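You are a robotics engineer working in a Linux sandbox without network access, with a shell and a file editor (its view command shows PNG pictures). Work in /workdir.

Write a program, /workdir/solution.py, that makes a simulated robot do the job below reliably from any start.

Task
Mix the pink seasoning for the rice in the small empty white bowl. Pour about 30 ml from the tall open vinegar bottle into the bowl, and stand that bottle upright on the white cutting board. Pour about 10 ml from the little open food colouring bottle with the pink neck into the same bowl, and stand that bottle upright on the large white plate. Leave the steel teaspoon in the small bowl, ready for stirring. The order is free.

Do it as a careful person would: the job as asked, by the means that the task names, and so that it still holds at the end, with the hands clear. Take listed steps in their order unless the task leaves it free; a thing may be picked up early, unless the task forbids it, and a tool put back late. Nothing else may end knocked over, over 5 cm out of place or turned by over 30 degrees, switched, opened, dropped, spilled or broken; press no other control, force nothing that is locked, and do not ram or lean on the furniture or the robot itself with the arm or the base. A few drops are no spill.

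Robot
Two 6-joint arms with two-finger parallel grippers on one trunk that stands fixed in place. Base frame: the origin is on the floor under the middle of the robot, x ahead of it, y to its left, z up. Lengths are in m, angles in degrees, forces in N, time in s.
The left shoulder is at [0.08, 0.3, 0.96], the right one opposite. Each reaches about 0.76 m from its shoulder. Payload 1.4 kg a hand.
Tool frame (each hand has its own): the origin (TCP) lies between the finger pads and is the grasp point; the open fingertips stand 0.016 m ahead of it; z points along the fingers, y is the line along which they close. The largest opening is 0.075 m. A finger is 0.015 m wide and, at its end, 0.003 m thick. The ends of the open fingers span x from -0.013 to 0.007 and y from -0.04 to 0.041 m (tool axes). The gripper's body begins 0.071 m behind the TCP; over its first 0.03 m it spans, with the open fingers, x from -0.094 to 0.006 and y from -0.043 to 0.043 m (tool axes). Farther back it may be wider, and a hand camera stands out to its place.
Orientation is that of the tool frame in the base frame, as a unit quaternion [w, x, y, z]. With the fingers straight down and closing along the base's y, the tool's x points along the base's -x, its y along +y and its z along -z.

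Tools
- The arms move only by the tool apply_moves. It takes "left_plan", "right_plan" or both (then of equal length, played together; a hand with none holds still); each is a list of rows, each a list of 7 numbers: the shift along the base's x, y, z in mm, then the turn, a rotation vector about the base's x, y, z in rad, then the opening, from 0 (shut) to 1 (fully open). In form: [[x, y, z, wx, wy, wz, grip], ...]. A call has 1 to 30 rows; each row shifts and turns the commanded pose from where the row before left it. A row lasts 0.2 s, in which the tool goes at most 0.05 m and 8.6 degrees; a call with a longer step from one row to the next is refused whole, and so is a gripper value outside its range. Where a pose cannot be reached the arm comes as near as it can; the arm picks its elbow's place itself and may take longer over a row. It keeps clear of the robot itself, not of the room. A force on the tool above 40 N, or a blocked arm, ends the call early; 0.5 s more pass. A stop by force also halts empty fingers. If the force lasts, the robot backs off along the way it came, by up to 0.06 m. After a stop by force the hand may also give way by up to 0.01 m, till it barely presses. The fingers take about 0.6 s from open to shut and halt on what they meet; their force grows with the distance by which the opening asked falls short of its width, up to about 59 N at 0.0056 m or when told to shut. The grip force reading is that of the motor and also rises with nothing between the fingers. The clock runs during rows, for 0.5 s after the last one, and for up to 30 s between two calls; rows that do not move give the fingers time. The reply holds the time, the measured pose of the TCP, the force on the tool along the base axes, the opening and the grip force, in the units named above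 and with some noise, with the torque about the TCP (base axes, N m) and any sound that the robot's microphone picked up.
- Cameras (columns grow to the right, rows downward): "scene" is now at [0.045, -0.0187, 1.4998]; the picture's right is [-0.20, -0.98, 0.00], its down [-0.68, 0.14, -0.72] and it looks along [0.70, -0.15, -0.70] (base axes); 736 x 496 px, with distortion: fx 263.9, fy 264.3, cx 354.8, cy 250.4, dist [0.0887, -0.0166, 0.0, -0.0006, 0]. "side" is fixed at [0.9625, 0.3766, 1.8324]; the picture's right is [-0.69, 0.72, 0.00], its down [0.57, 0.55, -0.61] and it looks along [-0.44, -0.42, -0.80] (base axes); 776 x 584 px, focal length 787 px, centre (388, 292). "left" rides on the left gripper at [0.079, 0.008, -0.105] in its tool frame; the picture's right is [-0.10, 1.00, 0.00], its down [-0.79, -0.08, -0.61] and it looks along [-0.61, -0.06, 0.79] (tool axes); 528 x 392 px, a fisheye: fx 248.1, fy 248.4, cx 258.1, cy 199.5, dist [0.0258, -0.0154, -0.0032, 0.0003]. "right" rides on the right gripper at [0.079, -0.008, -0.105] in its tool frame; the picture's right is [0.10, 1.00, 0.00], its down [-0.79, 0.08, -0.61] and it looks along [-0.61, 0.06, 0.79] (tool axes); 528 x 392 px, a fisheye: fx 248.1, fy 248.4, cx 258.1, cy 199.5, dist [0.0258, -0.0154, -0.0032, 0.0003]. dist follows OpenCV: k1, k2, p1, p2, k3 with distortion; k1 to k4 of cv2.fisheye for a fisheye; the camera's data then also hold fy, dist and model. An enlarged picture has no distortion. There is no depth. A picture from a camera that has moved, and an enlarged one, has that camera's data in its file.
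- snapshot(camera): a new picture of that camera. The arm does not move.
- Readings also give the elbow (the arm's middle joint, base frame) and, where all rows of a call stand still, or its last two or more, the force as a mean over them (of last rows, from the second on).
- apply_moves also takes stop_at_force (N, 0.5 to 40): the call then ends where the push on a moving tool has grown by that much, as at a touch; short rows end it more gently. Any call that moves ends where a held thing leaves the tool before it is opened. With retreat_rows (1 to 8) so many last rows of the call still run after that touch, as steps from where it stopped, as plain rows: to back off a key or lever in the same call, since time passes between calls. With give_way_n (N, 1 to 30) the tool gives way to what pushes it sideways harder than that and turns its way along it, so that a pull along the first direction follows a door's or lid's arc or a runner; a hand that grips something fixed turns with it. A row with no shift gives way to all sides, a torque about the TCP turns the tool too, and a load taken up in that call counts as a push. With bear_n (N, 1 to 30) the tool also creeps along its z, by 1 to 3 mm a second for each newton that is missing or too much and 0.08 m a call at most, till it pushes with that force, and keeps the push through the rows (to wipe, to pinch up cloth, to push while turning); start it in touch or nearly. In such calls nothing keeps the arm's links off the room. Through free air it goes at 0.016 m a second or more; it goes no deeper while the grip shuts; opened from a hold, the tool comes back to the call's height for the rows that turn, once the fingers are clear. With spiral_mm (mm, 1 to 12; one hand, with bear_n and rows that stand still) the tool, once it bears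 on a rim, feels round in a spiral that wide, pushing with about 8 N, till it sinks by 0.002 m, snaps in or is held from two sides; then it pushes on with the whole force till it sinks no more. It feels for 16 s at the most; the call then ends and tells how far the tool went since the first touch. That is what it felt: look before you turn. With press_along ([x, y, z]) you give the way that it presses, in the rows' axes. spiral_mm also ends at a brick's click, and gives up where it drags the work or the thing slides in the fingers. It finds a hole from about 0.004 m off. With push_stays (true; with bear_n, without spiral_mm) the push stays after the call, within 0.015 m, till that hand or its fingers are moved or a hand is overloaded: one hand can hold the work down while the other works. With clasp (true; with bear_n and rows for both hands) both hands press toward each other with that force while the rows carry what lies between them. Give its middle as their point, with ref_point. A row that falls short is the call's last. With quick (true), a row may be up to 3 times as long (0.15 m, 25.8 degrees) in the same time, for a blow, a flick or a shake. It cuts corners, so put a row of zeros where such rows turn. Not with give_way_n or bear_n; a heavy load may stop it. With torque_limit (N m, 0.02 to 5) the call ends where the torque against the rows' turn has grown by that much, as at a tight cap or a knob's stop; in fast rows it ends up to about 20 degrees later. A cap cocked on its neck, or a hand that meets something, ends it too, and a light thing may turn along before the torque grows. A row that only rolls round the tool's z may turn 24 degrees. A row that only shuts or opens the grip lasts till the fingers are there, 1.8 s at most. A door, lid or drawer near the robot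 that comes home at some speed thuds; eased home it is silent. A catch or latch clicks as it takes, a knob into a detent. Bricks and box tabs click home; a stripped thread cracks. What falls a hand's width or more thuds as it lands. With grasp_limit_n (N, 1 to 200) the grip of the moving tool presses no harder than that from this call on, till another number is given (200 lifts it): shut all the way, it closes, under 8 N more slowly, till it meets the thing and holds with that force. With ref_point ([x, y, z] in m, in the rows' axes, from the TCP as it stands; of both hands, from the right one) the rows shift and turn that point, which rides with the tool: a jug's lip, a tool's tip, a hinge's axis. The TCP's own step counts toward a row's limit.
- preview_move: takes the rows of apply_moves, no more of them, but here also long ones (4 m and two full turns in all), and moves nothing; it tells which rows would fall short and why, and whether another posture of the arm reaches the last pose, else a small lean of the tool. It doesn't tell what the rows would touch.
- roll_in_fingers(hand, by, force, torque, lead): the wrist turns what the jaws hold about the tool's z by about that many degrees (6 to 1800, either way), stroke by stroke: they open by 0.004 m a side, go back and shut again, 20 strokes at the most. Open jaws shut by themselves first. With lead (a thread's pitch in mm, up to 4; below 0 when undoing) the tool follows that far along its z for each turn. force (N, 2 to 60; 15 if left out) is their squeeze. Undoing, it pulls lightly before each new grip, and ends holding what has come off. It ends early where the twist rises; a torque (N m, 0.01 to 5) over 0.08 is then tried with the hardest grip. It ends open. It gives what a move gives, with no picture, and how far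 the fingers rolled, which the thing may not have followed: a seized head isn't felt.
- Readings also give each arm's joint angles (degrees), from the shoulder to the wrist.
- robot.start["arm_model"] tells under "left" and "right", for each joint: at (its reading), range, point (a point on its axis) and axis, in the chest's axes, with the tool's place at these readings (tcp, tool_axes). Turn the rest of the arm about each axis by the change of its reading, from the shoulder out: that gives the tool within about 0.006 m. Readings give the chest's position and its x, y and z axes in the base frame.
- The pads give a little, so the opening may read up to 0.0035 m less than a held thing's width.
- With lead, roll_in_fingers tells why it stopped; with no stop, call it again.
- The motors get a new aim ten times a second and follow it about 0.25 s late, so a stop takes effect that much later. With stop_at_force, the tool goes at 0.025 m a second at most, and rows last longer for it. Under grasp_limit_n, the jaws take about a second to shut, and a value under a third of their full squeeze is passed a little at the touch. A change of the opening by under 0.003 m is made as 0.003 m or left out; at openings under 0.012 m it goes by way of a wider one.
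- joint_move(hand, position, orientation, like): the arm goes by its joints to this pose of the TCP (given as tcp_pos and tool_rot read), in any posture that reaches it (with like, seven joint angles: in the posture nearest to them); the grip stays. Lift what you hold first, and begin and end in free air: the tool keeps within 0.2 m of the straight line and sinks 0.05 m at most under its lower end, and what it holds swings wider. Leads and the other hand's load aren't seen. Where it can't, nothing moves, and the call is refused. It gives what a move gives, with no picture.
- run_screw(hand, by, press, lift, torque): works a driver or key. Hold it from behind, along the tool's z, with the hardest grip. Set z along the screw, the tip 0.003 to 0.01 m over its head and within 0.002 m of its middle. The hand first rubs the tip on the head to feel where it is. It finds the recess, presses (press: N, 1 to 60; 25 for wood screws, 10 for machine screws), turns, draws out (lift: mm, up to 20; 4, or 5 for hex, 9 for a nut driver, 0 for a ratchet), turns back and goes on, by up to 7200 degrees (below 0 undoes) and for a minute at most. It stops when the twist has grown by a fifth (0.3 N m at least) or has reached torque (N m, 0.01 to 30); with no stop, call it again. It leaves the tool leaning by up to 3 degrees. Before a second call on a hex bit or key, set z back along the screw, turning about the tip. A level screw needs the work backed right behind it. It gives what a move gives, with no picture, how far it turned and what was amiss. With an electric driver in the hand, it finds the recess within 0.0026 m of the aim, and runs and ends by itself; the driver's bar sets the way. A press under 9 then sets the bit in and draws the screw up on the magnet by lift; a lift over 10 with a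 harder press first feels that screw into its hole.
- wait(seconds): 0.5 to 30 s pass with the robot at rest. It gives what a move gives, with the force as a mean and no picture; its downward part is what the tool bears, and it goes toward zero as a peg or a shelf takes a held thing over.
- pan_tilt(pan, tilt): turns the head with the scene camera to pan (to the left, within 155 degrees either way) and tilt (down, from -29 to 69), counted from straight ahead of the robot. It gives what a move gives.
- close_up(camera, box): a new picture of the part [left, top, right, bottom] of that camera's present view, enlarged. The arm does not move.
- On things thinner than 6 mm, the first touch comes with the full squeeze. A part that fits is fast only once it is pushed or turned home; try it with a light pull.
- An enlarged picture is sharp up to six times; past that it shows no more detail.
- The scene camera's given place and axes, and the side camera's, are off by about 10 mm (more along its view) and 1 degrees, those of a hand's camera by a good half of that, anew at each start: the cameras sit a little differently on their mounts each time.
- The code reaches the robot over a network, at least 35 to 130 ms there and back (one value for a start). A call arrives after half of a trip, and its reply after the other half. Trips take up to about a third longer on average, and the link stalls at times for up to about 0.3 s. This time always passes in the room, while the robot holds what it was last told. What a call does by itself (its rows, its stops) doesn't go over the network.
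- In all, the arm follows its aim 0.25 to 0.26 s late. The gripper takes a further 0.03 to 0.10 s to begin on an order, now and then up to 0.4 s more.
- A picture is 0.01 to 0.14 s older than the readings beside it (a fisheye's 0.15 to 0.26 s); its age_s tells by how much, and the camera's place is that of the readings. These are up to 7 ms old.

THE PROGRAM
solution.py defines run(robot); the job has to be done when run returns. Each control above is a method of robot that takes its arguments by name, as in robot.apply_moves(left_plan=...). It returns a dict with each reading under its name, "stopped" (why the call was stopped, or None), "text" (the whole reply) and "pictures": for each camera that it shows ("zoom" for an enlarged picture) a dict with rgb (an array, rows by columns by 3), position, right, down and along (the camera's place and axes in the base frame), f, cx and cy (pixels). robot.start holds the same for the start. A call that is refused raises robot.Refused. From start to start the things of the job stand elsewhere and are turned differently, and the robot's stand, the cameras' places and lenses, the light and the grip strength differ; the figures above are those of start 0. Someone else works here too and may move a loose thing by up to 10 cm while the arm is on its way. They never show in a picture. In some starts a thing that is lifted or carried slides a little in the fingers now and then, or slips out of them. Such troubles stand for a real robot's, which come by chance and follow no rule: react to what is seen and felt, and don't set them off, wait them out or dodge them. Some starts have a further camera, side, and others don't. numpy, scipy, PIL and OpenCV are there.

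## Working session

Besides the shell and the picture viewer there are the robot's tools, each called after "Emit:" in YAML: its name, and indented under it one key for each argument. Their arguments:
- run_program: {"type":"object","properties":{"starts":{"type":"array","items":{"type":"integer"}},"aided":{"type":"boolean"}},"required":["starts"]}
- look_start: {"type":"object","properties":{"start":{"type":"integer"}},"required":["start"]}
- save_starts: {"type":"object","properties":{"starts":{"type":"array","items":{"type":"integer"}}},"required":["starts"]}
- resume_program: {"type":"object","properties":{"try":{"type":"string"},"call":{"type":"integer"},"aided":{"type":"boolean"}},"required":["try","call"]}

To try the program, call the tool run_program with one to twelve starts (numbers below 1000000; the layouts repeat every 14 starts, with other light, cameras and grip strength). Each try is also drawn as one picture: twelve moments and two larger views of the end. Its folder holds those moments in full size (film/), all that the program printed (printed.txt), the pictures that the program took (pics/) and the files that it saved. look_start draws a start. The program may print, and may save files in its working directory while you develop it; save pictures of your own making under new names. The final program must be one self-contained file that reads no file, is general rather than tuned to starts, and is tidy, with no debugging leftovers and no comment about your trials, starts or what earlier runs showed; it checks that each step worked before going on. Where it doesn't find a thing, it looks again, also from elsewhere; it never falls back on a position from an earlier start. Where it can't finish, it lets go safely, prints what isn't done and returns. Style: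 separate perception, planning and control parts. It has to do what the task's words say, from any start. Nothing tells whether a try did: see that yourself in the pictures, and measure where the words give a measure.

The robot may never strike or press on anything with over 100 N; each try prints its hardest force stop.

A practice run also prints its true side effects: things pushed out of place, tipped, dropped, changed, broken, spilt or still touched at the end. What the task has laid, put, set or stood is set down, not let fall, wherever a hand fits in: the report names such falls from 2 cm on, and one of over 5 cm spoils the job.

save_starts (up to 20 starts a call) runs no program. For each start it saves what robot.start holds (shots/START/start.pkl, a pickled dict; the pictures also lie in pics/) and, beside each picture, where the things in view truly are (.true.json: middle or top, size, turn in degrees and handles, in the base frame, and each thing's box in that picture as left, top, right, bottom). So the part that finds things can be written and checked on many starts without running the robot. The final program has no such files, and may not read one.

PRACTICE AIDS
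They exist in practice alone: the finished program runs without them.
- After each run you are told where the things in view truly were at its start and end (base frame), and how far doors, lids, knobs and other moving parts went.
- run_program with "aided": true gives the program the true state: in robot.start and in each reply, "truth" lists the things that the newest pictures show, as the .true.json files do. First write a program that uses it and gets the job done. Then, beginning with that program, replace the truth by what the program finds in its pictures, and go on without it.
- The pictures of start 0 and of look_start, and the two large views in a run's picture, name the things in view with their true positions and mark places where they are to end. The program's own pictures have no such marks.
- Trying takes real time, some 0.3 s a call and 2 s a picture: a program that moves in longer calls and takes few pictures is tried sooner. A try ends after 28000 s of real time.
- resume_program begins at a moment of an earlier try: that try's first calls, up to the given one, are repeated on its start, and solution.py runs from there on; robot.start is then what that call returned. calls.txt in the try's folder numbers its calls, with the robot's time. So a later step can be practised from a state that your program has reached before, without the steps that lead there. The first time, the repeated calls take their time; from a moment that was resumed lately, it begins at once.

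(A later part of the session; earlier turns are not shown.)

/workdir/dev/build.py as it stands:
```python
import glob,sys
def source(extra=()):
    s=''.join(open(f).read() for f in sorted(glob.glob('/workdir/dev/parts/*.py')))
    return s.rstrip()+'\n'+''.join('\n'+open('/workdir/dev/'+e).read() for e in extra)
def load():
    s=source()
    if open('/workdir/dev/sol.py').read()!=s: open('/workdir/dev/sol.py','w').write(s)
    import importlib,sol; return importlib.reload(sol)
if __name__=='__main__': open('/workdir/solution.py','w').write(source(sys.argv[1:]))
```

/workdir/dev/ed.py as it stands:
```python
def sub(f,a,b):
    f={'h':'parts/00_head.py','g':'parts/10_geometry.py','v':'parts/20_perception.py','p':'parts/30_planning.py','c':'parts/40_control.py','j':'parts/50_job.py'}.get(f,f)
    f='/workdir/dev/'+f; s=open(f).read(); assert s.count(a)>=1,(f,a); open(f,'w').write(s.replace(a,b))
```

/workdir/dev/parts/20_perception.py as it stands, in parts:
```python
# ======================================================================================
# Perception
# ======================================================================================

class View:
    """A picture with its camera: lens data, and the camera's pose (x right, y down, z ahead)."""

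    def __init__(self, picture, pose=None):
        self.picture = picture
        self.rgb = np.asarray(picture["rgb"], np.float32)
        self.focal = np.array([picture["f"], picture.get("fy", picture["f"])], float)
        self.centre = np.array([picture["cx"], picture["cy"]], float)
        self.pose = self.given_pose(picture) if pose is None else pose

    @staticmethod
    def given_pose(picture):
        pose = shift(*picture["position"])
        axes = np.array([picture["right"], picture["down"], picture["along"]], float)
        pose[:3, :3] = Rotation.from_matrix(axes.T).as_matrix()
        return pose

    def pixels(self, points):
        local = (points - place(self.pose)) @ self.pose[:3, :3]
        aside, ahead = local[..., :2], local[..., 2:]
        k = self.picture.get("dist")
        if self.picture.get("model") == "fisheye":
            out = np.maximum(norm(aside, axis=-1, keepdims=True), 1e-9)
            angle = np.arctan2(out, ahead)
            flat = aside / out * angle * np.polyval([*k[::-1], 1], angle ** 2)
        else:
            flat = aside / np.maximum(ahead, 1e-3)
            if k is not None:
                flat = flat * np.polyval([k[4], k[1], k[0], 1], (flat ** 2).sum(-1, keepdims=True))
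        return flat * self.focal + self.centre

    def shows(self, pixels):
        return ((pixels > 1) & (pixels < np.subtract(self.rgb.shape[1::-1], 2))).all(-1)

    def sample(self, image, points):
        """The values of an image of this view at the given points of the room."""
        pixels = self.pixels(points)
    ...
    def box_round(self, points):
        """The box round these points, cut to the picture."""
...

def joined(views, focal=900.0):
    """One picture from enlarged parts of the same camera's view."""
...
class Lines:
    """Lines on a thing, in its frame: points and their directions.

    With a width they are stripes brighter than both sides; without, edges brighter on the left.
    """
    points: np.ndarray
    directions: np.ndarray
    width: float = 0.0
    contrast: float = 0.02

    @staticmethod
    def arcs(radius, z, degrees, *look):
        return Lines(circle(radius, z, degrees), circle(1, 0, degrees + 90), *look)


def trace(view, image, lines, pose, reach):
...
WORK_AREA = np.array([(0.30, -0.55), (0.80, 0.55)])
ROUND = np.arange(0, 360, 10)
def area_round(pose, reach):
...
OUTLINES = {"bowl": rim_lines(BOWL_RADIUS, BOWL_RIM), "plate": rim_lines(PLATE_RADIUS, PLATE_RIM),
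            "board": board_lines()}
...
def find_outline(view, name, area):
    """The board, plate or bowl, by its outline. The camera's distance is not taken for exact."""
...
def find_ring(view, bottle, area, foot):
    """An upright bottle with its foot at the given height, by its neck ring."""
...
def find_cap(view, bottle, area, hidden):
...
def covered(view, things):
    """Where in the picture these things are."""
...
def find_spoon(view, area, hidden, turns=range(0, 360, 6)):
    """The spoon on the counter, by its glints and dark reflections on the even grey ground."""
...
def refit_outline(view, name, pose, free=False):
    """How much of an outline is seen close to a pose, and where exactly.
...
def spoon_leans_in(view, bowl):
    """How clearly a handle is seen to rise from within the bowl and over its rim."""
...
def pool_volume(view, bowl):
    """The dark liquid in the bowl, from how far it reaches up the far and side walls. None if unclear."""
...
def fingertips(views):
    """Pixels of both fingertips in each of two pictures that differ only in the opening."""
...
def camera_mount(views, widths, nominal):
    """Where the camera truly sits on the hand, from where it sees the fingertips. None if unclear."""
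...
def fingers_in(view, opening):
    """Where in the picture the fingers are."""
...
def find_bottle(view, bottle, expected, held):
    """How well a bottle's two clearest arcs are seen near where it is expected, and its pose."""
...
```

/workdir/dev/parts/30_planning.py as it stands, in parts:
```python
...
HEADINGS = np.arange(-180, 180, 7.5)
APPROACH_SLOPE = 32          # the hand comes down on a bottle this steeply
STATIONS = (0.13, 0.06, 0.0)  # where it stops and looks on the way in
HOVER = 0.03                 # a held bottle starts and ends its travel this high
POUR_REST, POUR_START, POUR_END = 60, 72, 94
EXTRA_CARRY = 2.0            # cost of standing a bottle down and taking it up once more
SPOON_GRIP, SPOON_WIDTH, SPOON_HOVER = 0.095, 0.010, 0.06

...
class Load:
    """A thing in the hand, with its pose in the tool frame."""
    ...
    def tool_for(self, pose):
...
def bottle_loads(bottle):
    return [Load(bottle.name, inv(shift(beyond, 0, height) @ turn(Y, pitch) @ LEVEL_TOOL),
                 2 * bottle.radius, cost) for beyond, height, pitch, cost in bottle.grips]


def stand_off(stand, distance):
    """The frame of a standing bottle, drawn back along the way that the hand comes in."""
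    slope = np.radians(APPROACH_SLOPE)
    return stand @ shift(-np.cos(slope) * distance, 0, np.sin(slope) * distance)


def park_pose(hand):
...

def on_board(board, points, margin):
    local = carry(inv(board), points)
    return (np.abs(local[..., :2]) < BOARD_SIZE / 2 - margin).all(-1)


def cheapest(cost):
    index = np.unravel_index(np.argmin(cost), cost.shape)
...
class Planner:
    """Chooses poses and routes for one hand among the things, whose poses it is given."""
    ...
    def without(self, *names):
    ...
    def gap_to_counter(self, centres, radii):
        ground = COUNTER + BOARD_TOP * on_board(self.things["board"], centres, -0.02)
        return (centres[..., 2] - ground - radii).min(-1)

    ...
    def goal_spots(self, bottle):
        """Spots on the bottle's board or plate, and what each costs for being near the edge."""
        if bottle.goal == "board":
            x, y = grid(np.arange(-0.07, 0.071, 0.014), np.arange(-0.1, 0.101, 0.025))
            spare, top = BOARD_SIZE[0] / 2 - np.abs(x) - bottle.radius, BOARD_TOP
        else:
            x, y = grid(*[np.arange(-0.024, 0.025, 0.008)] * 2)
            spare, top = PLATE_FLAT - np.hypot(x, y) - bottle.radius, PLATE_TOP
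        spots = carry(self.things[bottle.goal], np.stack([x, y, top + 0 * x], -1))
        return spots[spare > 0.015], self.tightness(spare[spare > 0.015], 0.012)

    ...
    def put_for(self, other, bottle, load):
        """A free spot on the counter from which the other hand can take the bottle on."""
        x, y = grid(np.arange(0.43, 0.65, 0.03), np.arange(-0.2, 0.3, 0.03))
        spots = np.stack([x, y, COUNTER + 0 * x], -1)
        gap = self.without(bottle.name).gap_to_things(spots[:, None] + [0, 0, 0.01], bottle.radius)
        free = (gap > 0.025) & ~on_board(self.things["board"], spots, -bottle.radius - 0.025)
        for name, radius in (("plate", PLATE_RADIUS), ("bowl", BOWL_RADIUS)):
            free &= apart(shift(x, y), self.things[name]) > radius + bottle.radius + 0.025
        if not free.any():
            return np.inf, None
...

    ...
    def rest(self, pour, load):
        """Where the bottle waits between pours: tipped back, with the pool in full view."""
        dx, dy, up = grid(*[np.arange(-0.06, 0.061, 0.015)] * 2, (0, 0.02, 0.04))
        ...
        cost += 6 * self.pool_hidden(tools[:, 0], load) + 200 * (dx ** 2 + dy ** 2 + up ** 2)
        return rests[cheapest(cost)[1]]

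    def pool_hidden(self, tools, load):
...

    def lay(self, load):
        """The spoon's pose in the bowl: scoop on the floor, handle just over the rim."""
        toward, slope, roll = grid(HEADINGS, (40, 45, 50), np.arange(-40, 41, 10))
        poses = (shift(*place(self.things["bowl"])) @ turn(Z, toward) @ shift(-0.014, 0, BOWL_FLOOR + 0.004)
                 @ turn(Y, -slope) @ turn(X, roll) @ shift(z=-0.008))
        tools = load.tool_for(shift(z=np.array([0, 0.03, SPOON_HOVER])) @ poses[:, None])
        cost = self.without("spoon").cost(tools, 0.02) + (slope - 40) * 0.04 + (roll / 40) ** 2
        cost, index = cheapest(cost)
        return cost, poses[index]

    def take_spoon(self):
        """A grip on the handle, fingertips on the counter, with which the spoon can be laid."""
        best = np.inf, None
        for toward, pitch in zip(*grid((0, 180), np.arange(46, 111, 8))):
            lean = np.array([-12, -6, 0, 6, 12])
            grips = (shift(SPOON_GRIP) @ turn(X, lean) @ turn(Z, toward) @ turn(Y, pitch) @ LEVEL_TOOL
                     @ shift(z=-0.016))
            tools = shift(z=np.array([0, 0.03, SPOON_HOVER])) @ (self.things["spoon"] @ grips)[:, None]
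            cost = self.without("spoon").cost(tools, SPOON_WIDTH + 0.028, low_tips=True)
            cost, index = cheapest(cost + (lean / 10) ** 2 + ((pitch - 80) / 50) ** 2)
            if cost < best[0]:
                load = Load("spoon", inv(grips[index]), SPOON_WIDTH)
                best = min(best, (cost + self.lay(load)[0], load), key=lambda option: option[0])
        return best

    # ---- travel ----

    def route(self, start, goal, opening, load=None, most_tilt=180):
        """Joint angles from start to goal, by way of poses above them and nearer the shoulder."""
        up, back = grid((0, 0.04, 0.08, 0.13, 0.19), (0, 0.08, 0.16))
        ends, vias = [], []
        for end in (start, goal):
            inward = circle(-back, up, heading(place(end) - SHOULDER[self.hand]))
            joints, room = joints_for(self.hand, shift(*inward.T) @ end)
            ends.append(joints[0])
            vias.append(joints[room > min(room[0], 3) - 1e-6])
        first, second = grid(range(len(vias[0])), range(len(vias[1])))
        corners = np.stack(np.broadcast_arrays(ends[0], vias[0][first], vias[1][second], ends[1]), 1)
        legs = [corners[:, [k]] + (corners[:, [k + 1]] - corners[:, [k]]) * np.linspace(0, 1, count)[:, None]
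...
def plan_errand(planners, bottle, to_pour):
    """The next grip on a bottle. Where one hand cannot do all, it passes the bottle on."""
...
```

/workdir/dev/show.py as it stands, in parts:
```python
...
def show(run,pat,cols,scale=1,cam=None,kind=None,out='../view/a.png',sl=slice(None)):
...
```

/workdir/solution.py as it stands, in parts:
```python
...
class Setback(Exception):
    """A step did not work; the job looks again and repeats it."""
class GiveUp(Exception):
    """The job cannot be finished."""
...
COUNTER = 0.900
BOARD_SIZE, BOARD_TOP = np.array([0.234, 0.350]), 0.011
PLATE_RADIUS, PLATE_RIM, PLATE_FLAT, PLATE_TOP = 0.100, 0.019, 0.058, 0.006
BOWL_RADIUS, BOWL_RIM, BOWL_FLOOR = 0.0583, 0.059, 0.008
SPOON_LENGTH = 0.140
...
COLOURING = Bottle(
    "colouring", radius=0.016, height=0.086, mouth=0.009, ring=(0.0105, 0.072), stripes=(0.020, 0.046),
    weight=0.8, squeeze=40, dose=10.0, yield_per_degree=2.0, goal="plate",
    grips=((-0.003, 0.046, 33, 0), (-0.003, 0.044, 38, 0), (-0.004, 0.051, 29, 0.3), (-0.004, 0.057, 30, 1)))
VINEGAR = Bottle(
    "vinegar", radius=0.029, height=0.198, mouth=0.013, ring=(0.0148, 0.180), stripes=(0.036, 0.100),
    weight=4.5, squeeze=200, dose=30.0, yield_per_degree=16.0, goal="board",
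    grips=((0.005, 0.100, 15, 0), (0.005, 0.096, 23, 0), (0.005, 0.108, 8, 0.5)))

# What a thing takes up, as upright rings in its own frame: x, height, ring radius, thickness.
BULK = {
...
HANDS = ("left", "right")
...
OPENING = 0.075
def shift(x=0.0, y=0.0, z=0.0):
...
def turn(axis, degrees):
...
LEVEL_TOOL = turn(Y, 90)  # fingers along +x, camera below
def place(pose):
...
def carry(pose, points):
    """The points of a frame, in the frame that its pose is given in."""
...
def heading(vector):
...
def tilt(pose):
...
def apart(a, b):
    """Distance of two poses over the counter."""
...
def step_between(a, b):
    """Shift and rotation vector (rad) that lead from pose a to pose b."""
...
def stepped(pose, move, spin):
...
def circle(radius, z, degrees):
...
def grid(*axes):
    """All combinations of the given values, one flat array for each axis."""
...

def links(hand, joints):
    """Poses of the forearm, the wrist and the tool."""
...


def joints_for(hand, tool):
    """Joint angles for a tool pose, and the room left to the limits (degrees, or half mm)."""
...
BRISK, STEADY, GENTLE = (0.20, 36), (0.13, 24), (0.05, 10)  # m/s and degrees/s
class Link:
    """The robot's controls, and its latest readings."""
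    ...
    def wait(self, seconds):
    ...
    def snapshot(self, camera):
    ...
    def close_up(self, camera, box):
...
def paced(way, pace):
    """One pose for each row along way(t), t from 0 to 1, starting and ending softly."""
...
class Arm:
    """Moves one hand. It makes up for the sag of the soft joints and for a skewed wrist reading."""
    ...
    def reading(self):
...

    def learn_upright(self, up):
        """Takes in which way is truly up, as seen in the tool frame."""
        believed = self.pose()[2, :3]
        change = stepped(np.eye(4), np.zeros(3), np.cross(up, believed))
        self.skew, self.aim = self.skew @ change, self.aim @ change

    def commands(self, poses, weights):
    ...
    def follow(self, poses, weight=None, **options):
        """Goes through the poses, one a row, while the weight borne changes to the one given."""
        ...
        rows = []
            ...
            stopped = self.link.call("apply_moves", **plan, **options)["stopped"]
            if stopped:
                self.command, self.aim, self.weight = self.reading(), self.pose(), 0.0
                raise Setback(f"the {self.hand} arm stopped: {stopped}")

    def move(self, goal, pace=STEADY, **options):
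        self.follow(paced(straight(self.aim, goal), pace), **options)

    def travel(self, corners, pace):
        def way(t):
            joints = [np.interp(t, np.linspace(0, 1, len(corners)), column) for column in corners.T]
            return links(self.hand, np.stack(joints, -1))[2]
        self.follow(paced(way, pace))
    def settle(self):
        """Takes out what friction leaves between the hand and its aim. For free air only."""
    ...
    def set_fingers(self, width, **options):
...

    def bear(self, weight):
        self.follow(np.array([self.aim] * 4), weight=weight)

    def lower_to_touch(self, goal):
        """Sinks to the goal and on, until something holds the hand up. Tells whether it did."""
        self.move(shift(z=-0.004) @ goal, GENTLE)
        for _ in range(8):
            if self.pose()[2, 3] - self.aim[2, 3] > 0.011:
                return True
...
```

```bash
cd /workdir/dev; python3 - <<'E'
from ed import sub
sub('h','''# What a thing takes up''','''BOTTLES = {bottle.name: bottle for bottle in (COLOURING, VINEGAR)}
CAPS = {"pink cap": COLOURING, "yellow cap": VINEGAR}

# What a thing takes up''')
sub('h','grips=((0.005, 0.100, 15, 0), (0.005, 0.096, 23, 0), (0.005, 0.108, 8, 0.5))','grips=((0.005, 0.094, 16, 0), (0.005, 0.089, 23, 0), (0.005, 0.105, 8, 0.8))')
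sub('g','''def links(hand''','''def on_board(board, points, margin):
    local = carry(inv(board), points)
    return (np.abs(local[..., :2]) < BOARD_SIZE / 2 - margin).all(-1)


def links(hand''')
sub('p','''def on_board(board, points, margin):
    local = carry(inv(board), points)
    return (np.abs(local[..., :2]) < BOARD_SIZE / 2 - margin).all(-1)


''','')
sub('p','on_board(self.things["board"], centres, -0.02)','on_board(self.things["board"], centres, -0.01)')
sub('p','''np.arange(-0.07, 0.071, 0.014), np.arange(-0.1, 0.101, 0.025))
            spare, top = BOARD_SIZE[0] / 2 - np.abs(x) - bottle.radius, BOARD_TOP''','''np.arange(-0.07, 0.071, 0.014), np.arange(-0.1, 0.101, 0.025))
            spare, top = BOARD_SIZE[0] / 2 - np.abs(x) - bottle.radius - 0.015, BOARD_TOP''')
sub('p','-bottle.radius - 0.025)','-bottle.radius - 0.02)')
open('parts/20_perception.py','a').write('''

# ---- the cameras ----

CLEAR = {"board": 0.72, "plate": 0.7, "bowl": 0.72, "vinegar": 0.4, "colouring": 0.34,
         "pink cap": 0.36, "yellow cap": 0.36, "spoon": 0.45}  # scores from which a thing counts as seen
HEAD_POSES = ((0, 48), (16, 52), (-16, 52), (0, 42))


class Scene:
    """Where the things are, as the scene camera sees them."""

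    def __init__(self, link):
        self.link = link
        self.things = {}
        self.offsets = {hand: np.eye(4) for hand in HANDS}  # from this camera's places to each hand's
        self.wide = self.exact_bowl = None

    def turn_head(self, pan, down):
        self.link.call("pan_tilt", pan=pan, tilt=down)
        self.wide, self.exact_bowl = View(self.link.snapshot("scene")), None

    def for_hand(self, hand):
        return {name: self.offsets[hand] @ pose for name, pose in self.things.items()}

    def agree(self, hand, name, pose):
        """Takes in that a hand's camera finds the thing at this pose."""
        self.offsets[hand] = shift(*(place(pose) - place(self.things[name]))[:2])

    def support(self, pose):
        """What a bottle at this place stands on, and at which height."""
        if apart(pose, self.things["plate"]) < PLATE_FLAT:
            return "plate", COUNTER + PLATE_TOP
        if on_board(self.things["board"], place(pose)[None], 0.02)[0]:
            return "board", COUNTER + BOARD_TOP
        return "counter", COUNTER

    def enlarge(self, points):
        return View(self.link.close_up("scene", self.wide.box_round(points)))

    def overview(self):
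        halves = [[(0.31, a, COUNTER), (0.31, b, COUNTER), (0.96, a, COUNTER), (0.96, b, COUNTER),
                   (0.82, b, COUNTER + 0.22)] for a, b in ((0.52, -0.02), (0.02, -0.52))]
        return joined([self.enlarge(np.array(corners)) for corners in halves])

    def find(self, view, name, area):
        if name in OUTLINES:
            return find_outline(view, name, area + [(0, 0), (0.1 * (name == "board"), 0)])
        if name in BOTTLES:
            score, pose = find_ring(view, BOTTLES[name], area, COUNTER)
            foot = self.support(pose)[1] if {"plate", "board"} <= self.things.keys() else COUNTER
            return find_ring(view, BOTTLES[name], area_round(pose, 0.02), foot)
        over = ("bowl", *BOTTLES) if name in CAPS else CLEAR.keys() - {"spoon"}
        hidden = covered(view, {other: self.things[other] for other in over if other in self.things})
        return find_cap(view, CAPS[name], area, hidden) if name in CAPS else find_spoon(view, area, hidden)

    def update(self, view, names, area=WORK_AREA):
        """Finds the named things anew. Gives those that are not seen."""
        unseen = []
        for name in names:
            score, pose = self.find(view, name, area)
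            if score > CLEAR[name]:
                self.things[name] = pose
            else:
                unseen.append(name)
        return unseen

    def view_of(self, name):
        size = norm(OUTLINES[name].points[:, :2], axis=1).max() + 0.025
        return self.enlarge(carry(self.things[name], circle(size, np.array([[0], [0.06]]), ROUND)))

    def check_unmoved(self, name):
        """Makes sure that the board, plate or bowl is still in its place; a part of it may be hidden."""
        seen, pose = refit_outline(self.view_of(name), name, self.things[name], free=True)
        if seen < 0.35 or apart(pose, self.things[name]) > 0.025:
            raise Setback(f"the {name} is not seen where it was")

    def bowl_in_full_view(self):
        view = self.view_of("bowl")
        seen, self.exact_bowl = refit_outline(view, "bowl", self.things["bowl"], free=True)
        if seen < 0.6:
            raise Setback("the bowl is not in clear view")
        return view

    def pool(self):
        """How much liquid is in the bowl, which has been seen in full view and must not have moved."""
        view = self.view_of("bowl")
        seen, bowl = refit_outline(view, "bowl", self.exact_bowl)
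        if seen < 0.3 or apart(bowl, self.exact_bowl) > 0.005:
            raise Setback("the bowl is not seen where it was")
        return pool_volume(view, bowl)

    def spoon_in_bowl(self):
        self.bowl_in_full_view()
        view = self.enlarge(carry(self.exact_bowl, circle(0.11, np.array([[0], [0.1]]), ROUND)))
        return spoon_leans_in(view, self.exact_bowl) > 0.33


class HandCamera:
    """The camera on an arm's hand."""

    def __init__(self, link, arm):
        self.link, self.arm = link, arm
        picture = link.snapshot(arm.hand)
        self.wide = View(picture, inv(arm.reading()) @ View.given_pose(picture))

    def look(self, points=None):
        """A view in the tool frame: enlarged round the points, if they fill only a part of it."""
        box = None if points is None else self.wide.box_round(points)
        if box is None or box[3] - box[1] > 260:
            return View(self.link.snapshot(self.arm.hand), self.wide.pose)
        return View(self.link.close_up(self.arm.hand, box), self.wide.pose)

    def look_at_fingertips(self):
        return self.look(place(shift(*grid((-0.03, 0.03), (-0.065, 0.065), (-0.01, 0.03)))))

    def calibrate(self, views, widths):
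        mount = camera_mount(views, widths, self.wide.pose)
        self.wide.pose = self.wide.pose if mount is None else mount
        return mount is not None

    def room_view(self):
        """A view in the base frame, and where the fingers are in it."""
        view = self.look()
        return View(view.picture, self.arm.pose() @ view.pose), fingers_in(view, self.arm.width())

    def bottle(self, bottle, expected, held, margin=0.02):
        """The bottle's pose in the tool frame."""
        round_it = circle(bottle.radius + margin, np.array([[-margin], [bottle.height + margin / 2]]), ROUND)
        for points in (carry(expected, round_it), None):
            seen, pose = find_bottle(self.look(points), bottle, expected, held)
            if seen > 0.55:
                return pose
        raise Setback(f"the {self.arm.hand} hand's camera does not find the {bottle.name} bottle")

    def spoon(self, expected):
        """The pose of the spoon on the counter, in the base frame."""
        view, hidden = self.room_view()
        score, pose = find_spoon(view, area_round(expected @ shift(SPOON_LENGTH / 2), 0.04), hidden,
                                 heading(expected[:3, 0]) + np.arange(-18, 19, 2))
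        if score < 0.32:
            raise Setback("the spoon is not where it was")
        return pose


''')
sub('v','''            score, pose = find_ring(view, BOTTLES[name], area, COUNTER)
''','''            pose = find_ring(view, BOTTLES[name], area, COUNTER)[1]
''')
# planner
sub('p','STATIONS = (0.13, 0.06, 0.0) ','STATIONS = (0.13, 0.11, 0.06, 0.0) ')
sub('p','POUR_REST, POUR_START, POUR_END = 60, 72, 94','POUR_REST, POUR_START, POUR_END = 60, 72, 95')
sub('p','SPOON_GRIP, SPOON_WIDTH, SPOON_HOVER = 0.095, 0.010, 0.06','SPOON_HOVER = 0.06')
s=open('parts/30_planning.py').read()
i=s.index('    def lay(self'); j=s.index('    # ---- travel')
s=s[:i]+'''    def lay(self, load):
        """The spoon's pose in the bowl: scoop on the floor, handle just over the rim."""
        toward, slope, roll = grid(HEADINGS, (41, 46, 52, 58), np.arange(-45, 46, 15))
        poses = (shift(*place(self.things["bowl"])) @ turn(Z, toward) @ shift(-0.014, 0, BOWL_FLOOR + 0.004)
                 @ turn(Y, -slope) @ turn(X, roll) @ shift(z=-0.008))
        tools = load.tool_for(shift(z=np.array([0, 0.03, SPOON_HOVER])) @ poses[:, None])
        cost = self.without("spoon").cost(tools, 0.02) + (slope - 40) * 0.04 + (roll / 40) ** 2
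        cost, index = cheapest(cost)
        return cost, poses[index]

    def take_spoon(self):
        """A grip on the handle, fingertips on the counter, with which the spoon can be laid."""
        options = []
        for along, toward, pitch in zip(*grid((0.072, 0.095, 0.112), (0, 180), np.arange(46, 111, 8))):
            lean = np.arange(-30, 31, 6)
            grips = (shift(along) @ turn(X, lean) @ turn(Z, toward) @ turn(Y, pitch) @ LEVEL_TOOL
                     @ shift(z=-0.016))
            tools = shift(z=np.array([0, 0.03, SPOON_HOVER])) @ (self.things["spoon"] @ grips)[:, None]
            for opening, narrow in ((0.036, 0), (0.024, 1.5)):
                cost, index = cheapest(self.without("spoon").cost(tools, opening, low_tips=True) + (lean / 12) ** 2)
                cost += narrow + ((pitch - 80) / 50) ** 2 + ((along - 0.095) / 0.018) ** 2
                options.append((cost, Load("spoon", inv(grips[index]), 0.008, opening)))
        best = np.inf, None
        for cost, load in sorted(options, key=lambda option: option[0]):
            if cost < best[0]:
                best = min(best, (cost + self.lay(load)[0], load), key=lambda option: option[0])
        return best

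    def lookouts(self):
        """Poses from which the hand's camera looks down on the counter, the easiest first."""
        x, y = grid((0.46, 0.58), np.arange(-0.3, 0.31, 0.15))
        toward, pitch, height = grid(HEADINGS, (75, 90), (0.12, 0.17))
        tools = (shift(x, y, COUNTER)[:, None] @ turn(Z, toward) @ shift(0.03, 0, height)
                 @ turn(Y, pitch) @ LEVEL_TOOL)
        cost = self.cost(tools[:, :, None], OPENING)
        return [tools[k, cost[k].argmin()] for k in np.argsort(cost.min(1)) if cost[k].min() < 2]

'''+s[j:]
s=s.replace('''    width: float
    cost: float = 0.0

    @property
    def opening(self):
        """How far the fingers open to take or leave it."""
        return min(self.width + 0.028, OPENING)
''','''    width: float
    opening: float  # how far the fingers open to take or leave it
    cost: float = 0.0
''')
s=s.replace('''                 2 * bottle.radius, cost) for''','''                 2 * bottle.radius, min(2 * bottle.radius + 0.028, OPENING), cost)
            for''')
s=s.replace('''def stand_off(''','''def centred(hold, bottle):
    """The pose that a bottle takes when the fingers shut on it."""
    middle = hold @ shift(z=bottle.stripes[1])
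    axis = middle[:3, 2]
    return stepped(middle, [0, -middle[1, 3], 0], np.cross(axis, axis * [1, 0, 1])) @ shift(z=-bottle.stripes[1])


def slip_between(a, b):
    """How far a thing has slid (m) and turned (degrees) in the fingers from one hold to another."""
    return norm(place(inv(a)) - place(inv(b))), tilt(inv(a) @ b)


def is_secure(hold, bottle):
    beyond, _, height = place(inv(hold))
    return beyond > -0.014 and abs(height - bottle.grips[0][1]) < 0.016 + 0.05 * bottle.height


def stand_off(''')
s=s.replace('''        return rests[cheapest(cost)[1]]
''','''        return np.array([dx, dy, up])[:, np.argmin(cost)]
''').replace('"""Where the bottle waits between pours: tipped back, with the pool in full view."""','"""Where the bottle waits between pours, tipped back: an offset that leaves the pool in full view."""')
s=s.rstrip()+'''


class Dosing:
    """Chooses the tilt of each short pour from what the pours before have yielded."""

    def __init__(self, bottle):
        self.bottle = bottle
        self.stride = min(0.65 * bottle.dose / bottle.yield_per_degree, 2.5)
        self.before, self.poured, self.flowing = None, 0.0, False
        self.angle = POUR_START

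    @property
    def done(self):
        return self.poured > 0.93 * self.bottle.dose

    def note(self, volume):
        """Takes in the bowl's content."""
        self.before = volume if self.before is None else self.before
        gain, self.poured = volume - self.before - self.poured, volume - self.before
        if gain > 0.08 * self.bottle.dose and not self.flowing:
            self.flowing = True
        else:
            step = 0.7 * (self.bottle.dose - self.poured) / self.bottle.yield_per_degree
            self.angle += np.clip(step, 0.15 * self.stride, self.stride)

    def back_off(self, degrees):
        """The tilt is no longer sure by this much."""
        self.angle, self.flowing = max(self.angle - degrees, POUR_START), False


'''
open('parts/30_planning.py','w').write(s)
# control
sub('c','''    def learn_upright(self, up):
        """Takes in which way is truly up, as seen in the tool frame."""
        believed = self.pose()[2, :3]
        change = stepped(np.eye(4), np.zeros(3), np.cross(up, believed))
        self.skew, self.aim = self.skew @ change, self.aim @ change
''','''    def learn(self, point, height, up=None):
        """Takes in the true height of a point, and which way is truly up; both in the tool frame."""
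        believed = self.pose()[2, :3]
        up = believed if up is None else up
        change = stepped(np.eye(4), np.zeros(3), np.cross(up, believed))
        change = change @ shift(*(height - place(self.pose() @ change @ shift(*point))[2]) * up)
        self.skew, self.aim = self.skew @ change, self.aim @ change
''')
sub('c','''            if stopped:
                self.command, self.aim, self.weight = self.reading(), self.pose(), 0.0
                raise Setback(f"the {self.hand} arm stopped: {stopped}")
''','''            if stopped:
                self.resume(f"stopped: {stopped}")
        move, spin = step_between(self.aim, self.pose())
        if norm(move) > 0.04 or norm(spin) > np.radians(12):
            self.resume("did not reach its aim")

    def resume(self, reason):
        """Goes on from where the hand is, and breaks off the step."""
        self.command, self.aim, self.weight = self.reading(), self.pose(), 0.0
        raise Setback(f"the {self.hand} arm {reason}")
''')
sub('c','''    def bear(self, weight):
        self.follow(np.array([self.aim] * 4), weight=weight)
''','''    def bear(self, weight):
        self.follow(np.array([self.aim] * 4), weight=weight)

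    def unload(self):
        """After a touch: stops pressing, and lets the ground bear what is held."""
        pressed = self.pose()[2, 3] - self.aim[2, 3]
        self.move(shift(z=pressed - 0.004) @ self.aim, (0.015, 10), weight=0.0)
''')
open('parts/50_job.py','w').write('''# ======================================================================================
# The job
# ======================================================================================

MOST_TRIES = 8
POUR_SECONDS = 3.6


class Job:
    def __init__(self, robot):
        self.link = Link(robot)
        self.arms = {hand: Arm(self.link, hand) for hand in HANDS}
        self.cameras = {}
        self.scene = Scene(self.link)
        self.dosings = {name: Dosing(bottle) for name, bottle in BOTTLES.items()}
        self.finished = set()

    def run(self):
        try:
            self.persist(self.get_ready)
            for bottle in (COLOURING, VINEGAR):
                self.persist(self.serve, bottle)
            self.persist(self.add_spoon)
        except GiveUp as reason:
            print(f"Giving up: {reason}")
            self.let_go_of_everything()
        self.report()

    def persist(self, step, *arguments):
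        """Repeats a step until it finds its work done."""
        for _ in range(MOST_TRIES):
            try:
                if step(*arguments):
                    return
            except Setback as setback:
                print(f"Trying again: {setback}")
        raise GiveUp(f"{step.__name__} did not work")

    def report(self):
        for name, bottle in BOTTLES.items():
            dosing = self.dosings[name]
            print(f"{'Done' if dosing.done else 'NOT done'}: {dosing.poured:.1f} of {bottle.dose:.0f} ml {name} poured")
            print(f"{'Done' if name in self.finished else 'NOT done'}: {name} bottle on the {bottle.goal}")
        print(f"{'Done' if 'spoon' in self.finished else 'NOT done'}: spoon in the bowl")

    # ---- getting about and looking ----

    def planner(self, arm):
        return Planner(arm.hand, self.scene.for_hand(arm.hand), place(self.scene.wide.pose))

    def holder(self):
        return next((arm for arm in self.arms.values() if arm.load), None)

    def go(self, arm, goal):
        corners = self.planner(arm).route(arm.aim, goal, max(arm.width(), 0.01), arm.load, POUR_REST + 5)
        arm.travel(corners, STEADY if arm.load else BRISK)

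    def park(self):
        for arm in self.arms.values():
            if norm(place(arm.aim) - place(park_pose(arm.hand))) > 0.05:
                self.go(arm, park_pose(arm.hand))

    def get_ready(self):
        """Takes the hands out of the view, and calibrates their cameras on the fingertips."""
        for hand, arm in self.arms.items():
            arm.move(shift(z=max(COUNTER + 0.115 - arm.aim[2, 3], 0)) @ arm.aim, BRISK)
            arm.travel(joints_for(hand, np.array([arm.aim, park_pose(hand)]))[0], BRISK)
        for hand, arm in self.arms.items():
            camera = self.cameras[hand] = HandCamera(self.link, arm)
            for aside in (0, 15, -15):
                arm.move(park_pose(hand) @ turn(X, aside))
                views, widths = [], []
                for width in (OPENING, 0.03):
                    arm.set_fingers(width)
                    self.link.wait(0.5)
                    views.append(camera.look_at_fingertips())
                    widths.append(arm.width())
                if camera.calibrate(views, widths):
                    break
        self.scene.turn_head(*HEAD_POSES[0])
        return True

    def survey(self, *needed):
        """Parks the arms and finds the things anew; the needed ones from elsewhere too, if it must."""
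        self.park()
        held = self.holder().load.name if self.holder() else None
        names = [name for name in CLEAR if name != held and not (name == "spoon" and name in self.finished)]
        needed = [name for name in names if name in ("board", "plate", "bowl", *needed)]
        unseen = self.scene.update(self.scene.overview(), names)
        missing = [name for name in needed if name in unseen]
        if missing:
            for head in (*HEAD_POSES[1:], HEAD_POSES[0]):
                self.scene.turn_head(*head)
                missing = missing and self.scene.update(self.scene.overview(), missing)
        if missing and not held and "board" in self.scene.things:
            missing = self.search_by_hand(missing)
        if missing:
            raise Setback(f"not found: {', '.join(missing)}")

    def search_by_hand(self, missing):
        for hand, arm in self.arms.items():
            for lookout in self.planner(arm).lookouts():
                if missing:
                    self.go(arm, lookout)
                    view = self.cameras[hand].room_view()[0]
                    view.pose = inv(self.scene.offsets[hand]) @ view.pose
                    missing = self.scene.update(view, missing, area_round(lookout, 0.13))
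            self.park()
        return missing

    # ---- bottles ----

    def serve(self, bottle):
        """Takes a bottle through one grip: pours its dose if that is still due, and stands it down."""
        self.survey(*BOTTLES)
        dosing, arm = self.dosings[bottle.name], self.holder()
        if arm and arm.load.name != bottle.name:
            self.put(arm)
            return False
        if not arm and dosing.done and self.scene.support(self.scene.things[bottle.name])[0] == bottle.goal:
            self.finished.add(bottle.name)
            return True
        self.scene.bowl_in_full_view()
        pours = not dosing.done
        if not arm:
            planners = {hand: self.planner(arm) for hand, arm in self.arms.items()}
            errand = plan_errand(planners, bottle, pours)
            if not np.isfinite(errand.cost):
                return self.clear_away(VINEGAR if bottle is COLOURING else COLOURING, planners)
            arm = self.pick(errand)
            if pours and not errand.pours:
                self.put(arm, pass_on=True)
                return False
        if pours:
            self.dose(arm, bottle, dosing)
        self.put(arm)
        return False

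    def clear_away(self, bottle, planners):
        """Stands a bottle that is in the way on its goal."""
        errand = plan_errand(planners, bottle, to_pour=False)
        if not np.isfinite(errand.cost) or self.scene.support(self.scene.things[bottle.name])[0] == bottle.goal:
            raise Setback("no grip can be reached")
        self.put(self.pick(errand))
        return False

    def pick(self, errand):
        """Comes in on a bottle, correcting the aim by the hand's camera, and lifts it."""
        arm, load, stand = self.arms[errand.hand], errand.load, errand.stand
        bottle, camera = BOTTLES[load.name], self.cameras[errand.hand]
        arm.set_fingers(load.opening, grasp_limit_n=200)
        self.go(arm, load.tool_for(stand_off(stand, STATIONS[0])))
        try:
            for distance in STATIONS:
                arm.move(load.tool_for(stand_off(stand, distance)), STEADY if distance else GENTLE)
                arm.settle()
                stand = self.sight(arm, bottle, stand, first=distance == STATIONS[0])
            arm.move(load.tool_for(stand), GENTLE)
            load.hold = centred(inv(arm.pose()) @ stand, bottle)
            arm.set_fingers(0, grasp_limit_n=bottle.squeeze)
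            self.link.wait(0.5)
            if abs(arm.width() - load.width) > 0.006:
                raise Setback(f"the fingers have missed the {bottle.name} bottle")
            arm.load = load
            arm.bear(bottle.weight)
            arm.move(shift(z=HOVER) @ arm.aim, GENTLE)
            arm.settle()
            load.hold = camera.bottle(bottle, load.hold, held=True)
        except Setback:
            if self.still_holds(arm):
                arm.lower_to_touch(load.tool_for(stand))
                arm.unload()
            self.let_go(arm, load, stand)
            raise
        if not is_secure(load.hold, bottle):
            self.set_down(arm, stand)
            raise Setback(f"the {bottle.name} bottle has slid in the fingers")
        return arm

    def sight(self, arm, bottle, stand, first):
        """Where a standing bottle is for this hand. It also shows how the hand is truly turned."""
        seen = self.cameras[arm.hand].bottle(bottle, inv(arm.pose()) @ stand, False, 0.045 if first else 0.02)
        if not first and apart(arm.pose() @ seen, stand) > 0.018:
            raise Setback(f"the {bottle.name} bottle has been moved")
        arm.learn(place(seen), stand[2, 3], seen[:3, 2])
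        found = shift(*place(arm.pose() @ seen)) @ turn(Z, heading(stand[:3, 0]))
        self.scene.agree(arm.hand, bottle.name, found)
        return found

    @staticmethod
    def still_holds(arm):
        """Tells whether the load is still between the fingers, and forgets it if not."""
        if arm.load and arm.width() < (0.0008 if arm.load.name == "spoon" else 0.7 * arm.load.width):
            arm.load = None
        return arm.load is not None

    def has_slipped(self, arm):
        """Looks at how a bottle sits in the fingers, and takes over a new hold."""
        load = arm.load
        if not self.still_holds(arm):
            raise Setback(f"the {load.name} bottle has slipped out of the fingers")
        hold = self.cameras[arm.hand].bottle(BOTTLES[load.name], load.hold, held=True)
        slid, turned = slip_between(load.hold, hold)
        if slid < 0.005 and turned < 3:
            return False
        load.hold = hold
        return True

    def dose(self, arm, bottle, dosing):
        """Pours in short goes and measures the pool after each. Ends early if it needs a new grip."""
        load, pour = arm.load, None
        while not dosing.done:
            if pour is None:
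                planner = self.planner(arm)
                cost, pour = planner.pour(bottle, load)
                if not np.isfinite(cost) or not is_secure(load.hold, bottle):
                    return
                aside = planner.rest(pour, load)
                self.go(arm, load.tool_for(shift(*aside) @ pour.pose(POUR_REST)))
                arm.settle()
                dosing.back_off(4)
            elif dosing.angle > POUR_END + 4:
                raise GiveUp(f"no more {bottle.name} comes out")
            else:
                self.tip(arm, pour, aside, dosing.angle)
            dosing.note(self.measure_pool(dosing))
            if self.has_slipped(arm):
                pour = None

    def tip(self, arm, pour, aside, angle):
        """Tips the bottle over the bowl to the angle for a moment, and back to rest."""
        def sweep(start, end, pace):
            def way(t):
                angles = start + (end - start) * t
                resting = np.clip((POUR_START - 2 - angles) / (POUR_START - 2 - POUR_REST), 0, 1)
                return arm.load.tool_for(shift(*np.outer(aside, resting)) @ pour.pose(angles))
            return paced(way, pace)

        try:
            poses = np.concatenate([sweep(POUR_REST, angle - 5, (0.08, 14)), sweep(angle - 5, angle, (0.03, 5))])
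            arm.follow(poses)
            self.link.wait(POUR_SECONDS)
        finally:
            arm.follow(sweep(min(tilt(arm.aim @ arm.load.hold), angle), POUR_REST, (0.10, 20)))
        self.link.wait(2.0)

    def measure_pool(self, dosing):
        """The pool looks pale while it is stirred up, so a doubtful look is repeated."""
        least = (dosing.before or 0) + dosing.poured - 3
        for _ in range(4):
            volume = self.scene.pool()
            if volume is not None and volume > least:
                return volume
            self.link.wait(2.0)
        raise Setback("the pool in the bowl is not in clear view")

    def put(self, arm, pass_on=False):
        """Stands the bottle on its goal, or on the counter for the other hand to take on."""
        load, planner = arm.load, self.planner(arm)
        bottle = BOTTLES[load.name]
        cost, stand = (np.inf, None) if pass_on else planner.put(bottle, load)
        on_goal = np.isfinite(cost)
        if not on_goal:
            other = next(other for other in self.arms.values() if other is not arm)
            cost, stand = planner.put_for(self.planner(other), bottle, load)
        if not np.isfinite(cost):
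            raise Setback(f"no place for the {bottle.name} bottle can be reached")
        self.go(arm, load.tool_for(shift(z=HOVER) @ stand))
        arm.settle()
        if on_goal:
            self.scene.check_unmoved(bottle.goal)
        if self.has_slipped(arm):
            return self.put(arm, pass_on)
        self.set_down(arm, stand)

    def set_down(self, arm, stand):
        """Lowers the bottle until it stands, and lets go only if it is upright."""
        load = arm.load
        for _ in range(3):
            if not arm.lower_to_touch(load.tool_for(stand)):
                raise Setback(f"the {load.name} bottle meets no ground")
            arm.unload()
            self.has_slipped(arm)
            if tilt(arm.pose() @ load.hold) < 6:
                break
            arm.move(load.tool_for(shift(z=0.01) @ stand), GENTLE, weight=BOTTLES[load.name].weight)
            arm.settle()
        self.scene.things[load.name] = inv(self.scene.offsets[arm.hand]) @ stand
        self.let_go(arm, load, stand)

    @staticmethod
    def let_go(arm, load, stand):
        """Opens the fingers and draws the hand back from a standing bottle."""
        arm.load = None
        arm.set_fingers(load.opening, grasp_limit_n=200)
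        away = place(stand_off(stand, STATIONS[0])) - place(stand)
        still_to_go = 1 - min(apart(arm.aim, load.tool_for(stand)) / norm(away[:2]), 1)
        arm.move(shift(*away * still_to_go) @ arm.aim, weight=0.0)

    # ---- spoon ----

    def add_spoon(self):
        arm = self.holder()
        if arm and self.still_holds(arm):
            self.survey()
        else:
            self.park()
            if not self.scene.update(self.scene.overview(), ["bowl"]) and self.scene.spoon_in_bowl():
                self.finished.add("spoon")
                return True
            self.survey("spoon")
            arm = self.take_spoon()
        self.lay_spoon(arm)
        return False

    def take_spoon(self):
        options = [(*self.planner(arm).take_spoon(), arm) for arm in self.arms.values()]
        cost, load, arm = min(options, key=lambda option: option[0])
        if not np.isfinite(cost):
            raise Setback("no grip on the spoon can be reached")
        spoon = self.planner(arm).things["spoon"]
        arm.set_fingers(load.opening, grasp_limit_n=200)
        self.go(arm, shift(z=SPOON_HOVER) @ load.tool_for(spoon))
        try:
            for _ in range(2):  # the first touch tells the counter's height, which sharpens the second look
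                arm.move(shift(z=SPOON_HOVER) @ load.tool_for(spoon))
                arm.settle()
                spoon = self.cameras[arm.hand].spoon(spoon)
                self.scene.agree(arm.hand, "spoon", spoon)
                arm.move(shift(z=0.03) @ load.tool_for(spoon))
                arm.settle()
                if not arm.lower_to_touch(load.tool_for(spoon)):
                    raise Setback("the fingertips meet no counter")
                tips = place(shift(-0.003, np.array([-0.5, 0.5]) * arm.width(), 0.016))
                lowest = tips[carry(arm.pose(), tips)[:, 2].argmin()]
                if abs(carry(arm.pose(), lowest[None])[0, 2] - COUNTER) > 0.03:
                    raise Setback("the fingertips have met something else than the counter")
                arm.learn(lowest, COUNTER)
            arm.set_fingers(0)
            self.link.wait(0.5)
            load.hold, arm.load = inv(arm.pose()) @ spoon, load
        finally:
            arm.move(shift(z=SPOON_HOVER) @ load.tool_for(spoon), GENTLE)
        if not self.still_holds(arm):
            raise Setback("the fingers have missed the spoon")
        return arm

    def lay_spoon(self, arm):
        load = arm.load
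        cost, pose = self.planner(arm).lay(load)
        if not np.isfinite(cost):
            raise Setback("the bowl cannot be reached with the spoon")
        self.go(arm, shift(z=SPOON_HOVER) @ load.tool_for(pose))
        arm.settle()
        self.scene.check_unmoved("bowl")
        if not self.still_holds(arm):
            raise Setback("the spoon has slipped out of the fingers")
        arm.move(shift(z=0.02) @ load.tool_for(pose))
        arm.settle()
        arm.move(shift(z=-0.002) @ load.tool_for(pose), GENTLE)
        arm.load = None
        self.scene.things.pop("spoon", None)
        arm.set_fingers(0.024)
        arm.move(shift(z=SPOON_HOVER) @ arm.aim, GENTLE)

    # ---- when the job cannot be finished ----

    def let_go_of_everything(self):
        for _ in range(3):
            try:
                arm = self.holder()
                if arm and self.still_holds(arm):
                    (self.lay_spoon if arm.load.name == "spoon" else self.put)(arm)
                return self.park()
            except Setback as setback:
                print(f"While letting go: {setback}")


def run(robot):
    Job(robot).run()
''')
E
cat > dbg.py <<'E'
# ---- debugging layer ----
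import pickle, io, sys as _sys, traceback
NAMES={'vinegar':'rice vinegar bottle','colouring':'food colouring bottle','bowl':'small rice bowl','spoon':'teaspoon'}
_LOG=[]; _TXT=[]; _T={}; _J=[]
def say(*a): _TXT.append('%.0f '%_J[0].link.readings['time']+' '.join(str(x) for x in a) if _J else str(a))
def _tru(n):
    t=_T.get(NAMES.get(n)); return t and (t['centre'],t['tilt'])
_call=Link.call
def call(s,name,**a):
    r=_call(s,name,**a)
    for t in r.get('truth',[]): _T[t['name']+('_top' if 'top' in t else '')]=t
    if r.get('stopped'): say('STOPPED',r['stopped'])
    if r.get('pictures') and name in('snapshot','close_up'):
        f=_sys._getframe(1); st=[]
        while f and len(st)<6: st.append(f.f_code.co_name); f=f.f_back
        p=dict(list(r['pictures'].values())[0]); p['rgb']=cv2.imencode('.png',np.asarray(p['rgb']))[1]
        _LOG.append(dict(name=name,stack=st,args=a,state={k:v for k,v in s.readings.items() if k not in('pictures','text','arm_model','truth')},T=dict(_T),pic=p,n=_N[0]))
    _N[0]+=1
    return r
_N=[0]; Link.call=call
def _wrap(owner,name,show):
    f=getattr(owner,name) if owner else globals()[name]
    def g(*a,**k):
        r=f(*a,**k)
        try:
            o=show(r,*a,**k)
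            if o is not None: say(f'[{_N[0]} p{len(_LOG)-1}]',name,o)
        except Exception as e: say('dbg',name,repr(e))
        return r
    g.__name__=name
    if owner: setattr(owner,name,g)
    else: globals()[name]=g
def _d(a,b):
    m,w=step_between(np.eye(4),inv(a)@b); return f'{(m*1000).round(0)} {np.degrees(w).round(1)}'
def _fb(r,view,bottle,expected,held):
    _LOG[-1].update(mount=view.pose,expected=expected,held=held,B=bottle.name,res=r); g=shift(z=bottle.stripes[1])
    return f'{bottle.name[:3]} {held} {r[0]:.2f} {_d(expected@g,r[1]@g)} {_tru(bottle.name)}'
_wrap(None,'find_bottle',_fb)
def _fs(r,view,area,hidden,turns=None):
    _LOG[-1].update(pose=view.pose,res=r); return f'{r[0]:.2f} {place(r[1]@shift(.07)).round(3)} {heading(r[1][:3,0]):.0f} {_tru("spoon")}'
_wrap(None,'find_spoon',_fs)
def _pv(r,view,bowl): _LOG[-1].update(bowl=bowl,res=r); return f'{r}'
_wrap(None,'pool_volume',_pv)
_wrap(None,'refit_outline',lambda r,v,n,p,free=False:f'{n} {r[0]:.2f} {_d(p,r[1])}')
_wrap(None,'spoon_leans_in',lambda r,*a:f'{r:.2f}')
_wrap(None,'camera_mount',lambda r,v,w,n:r is not None and _d(n,r))
_wrap(None,'plan_errand',lambda r,*a,**k:f'{r.hand} {r.cost:.2f} {r.pours} {place(inv(r.load.hold)).round(3)}')
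_wrap(Scene,'update',lambda r,s,v,names,*a:f'unseen {r} '+' '.join(f'{n[:3]}{place(s.things[n])[:2].round(3)}' for n in names if n in s.things))
_wrap(Scene,'agree',lambda r,s,h,n,p:f'{h} {(place(s.offsets[h])*1000).round(0)} skew {_d(np.eye(4),_J[0].arms[h].skew)}')
_wrap(Arm,'lower_to_touch',lambda r,a,g:f'{r} {((place(a.pose())-place(g))*1000).round(0)}')
_wrap(Planner,'pour',lambda r,*a:f'{r[0]:.2f} toward {r[1].toward} twist {r[1].twist} above {r[1].above}' if _sys._getframe(2).f_code.co_name=='dose' else None)
_wrap(Planner,'rest',lambda r,*a:r.round(3))
_wrap(Planner,'take_spoon',lambda r,p:f'{p.hand} {r[0]:.2f} {r[1] and (place(inv(r[1].hold)).round(3),r[1].opening)}')
for _n in('pick','put','take_spoon','lay_spoon'): _wrap(Job,_n,lambda r,j,*a,**k:f"w {[round(x.width(),4) for x in j.arms.values()]}")
_PUL=[]
def _wait(r,link,seconds):
    if _sys._getframe(2).f_code.co_name=='tip' and seconds!=2.0:
        a=_J[0].holder(); _PUL.append(tilt(a.pose()@a.load.hold)); return f"tilt aim {tilt(a.aim@a.load.hold):.2f} read {_PUL[-1]:.2f} err {((place(a.pose())-place(a.aim))*1000).round(0)} F {link.readings[a.hand+'_force']}"
_wrap(Link,'wait',_wait)
_DOS={}
def _note(r,d,v):
    if _PUL and d.poured>.3: _DOS.setdefault(d.bottle.name[:3],[]).append(f'{_PUL[-1]:.1f}:{d.poured:.1f}')
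    return f'{d.poured:.1f} next {d.angle:.2f}'
_wrap(Dosing,'note',_note)
_print=print
def print(*a):
    say('PRINT',*a)
    if not a[0].startswith('Done'): _print(*a)
def run(robot):
    np.set_printoptions(precision=4,suppress=True)
    for t in robot.start.get('truth',[]): _T[t['name']+('_top' if 'top' in t else '')]=t
    j=Job(robot); _J.append(j)
    try: j.run()
    except Exception: say(traceback.format_exc()); raise
    finally:
        for k,v in _DOS.items(): _print(k,*v)
        open('dbg.txt','w').write('\n'.join(_TXT)+'\n'); pickle.dump(_LOG,open('log.pkl','wb'))
E
python3 build.py dbg.py; python3 -m pyflakes ../solution.py 2>&1 | head; python3 -c "import sys; sys.path.insert(0,'/workdir'); import solution"; cat p1.py
```

```text
python3.13: No module named pyflakes
import build,time,sys; S=build.load(); from sol import *
from k1 import truth
def world(T):
    W={}
    for k,n in(('vinegar','rice vinegar bottle'),('colouring','food colouring bottle'),('bowl','small rice bowl'),('yellow cap','vinegar cap'),('pink cap','colouring cap')):
        if n in T: W[k]=shift(*T[n]['centre'][:2],.9)
    W['plate']=shift(*T['serving plate_top']['top'][:2],.9)
    W['board']=shift(*T['board_top']['top'][:2],.9)@turn(Z,T['board_top']['yaw']+90)
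    W['spoon']=shift(*T['teaspoon']['centre'][:2],.9)@turn(Z,T['teaspoon']['yaw']+180)@shift(-.07)
    return W
EYE=np.array([.043,0,1.494])
if __name__=='__main__':
  for s in range(14):
    T=truth(s); W=world(T); t=time.time(); print(s)
    for B in(COLOURING,VINEGAR):
        P={h:Planner(h,W,EYE) for h in HANDS}
        for h in HANDS:
            o=[]
            for p,L in zip([g[2] for g in B.grips],bottle_loads(B)):
                pass; c,pr=P[h].pour(B,L); k,st=P[h].pick(L); o.append(f'p{p}: {k:.1f}@{heading(st[:3,0]):.0f} {c:.1f}({pr.toward:.0f},{pr.twist},{pr.above*1000:.0f},{np.hypot(pr.dx,pr.dy)*1000:.0f}) {P[h].put(B,L)[0]:.1f}')
            if B is COLOURING or h=='right' and s%3==0: print('    ',B.name[:3],h[0],' | '.join(o))
        W=dict(W); W[B.name]=W[B.goal]@shift(z=.006)
    print('    spoon',[round(float(Planner(h,W|{'spoon':W['spoon']@shift(.07)@turn(Z,a)@shift(-.07)},EYE).take_spoon()[0]),1) for a in(0,) for h in HANDS],round(time.time()-t,1))
```

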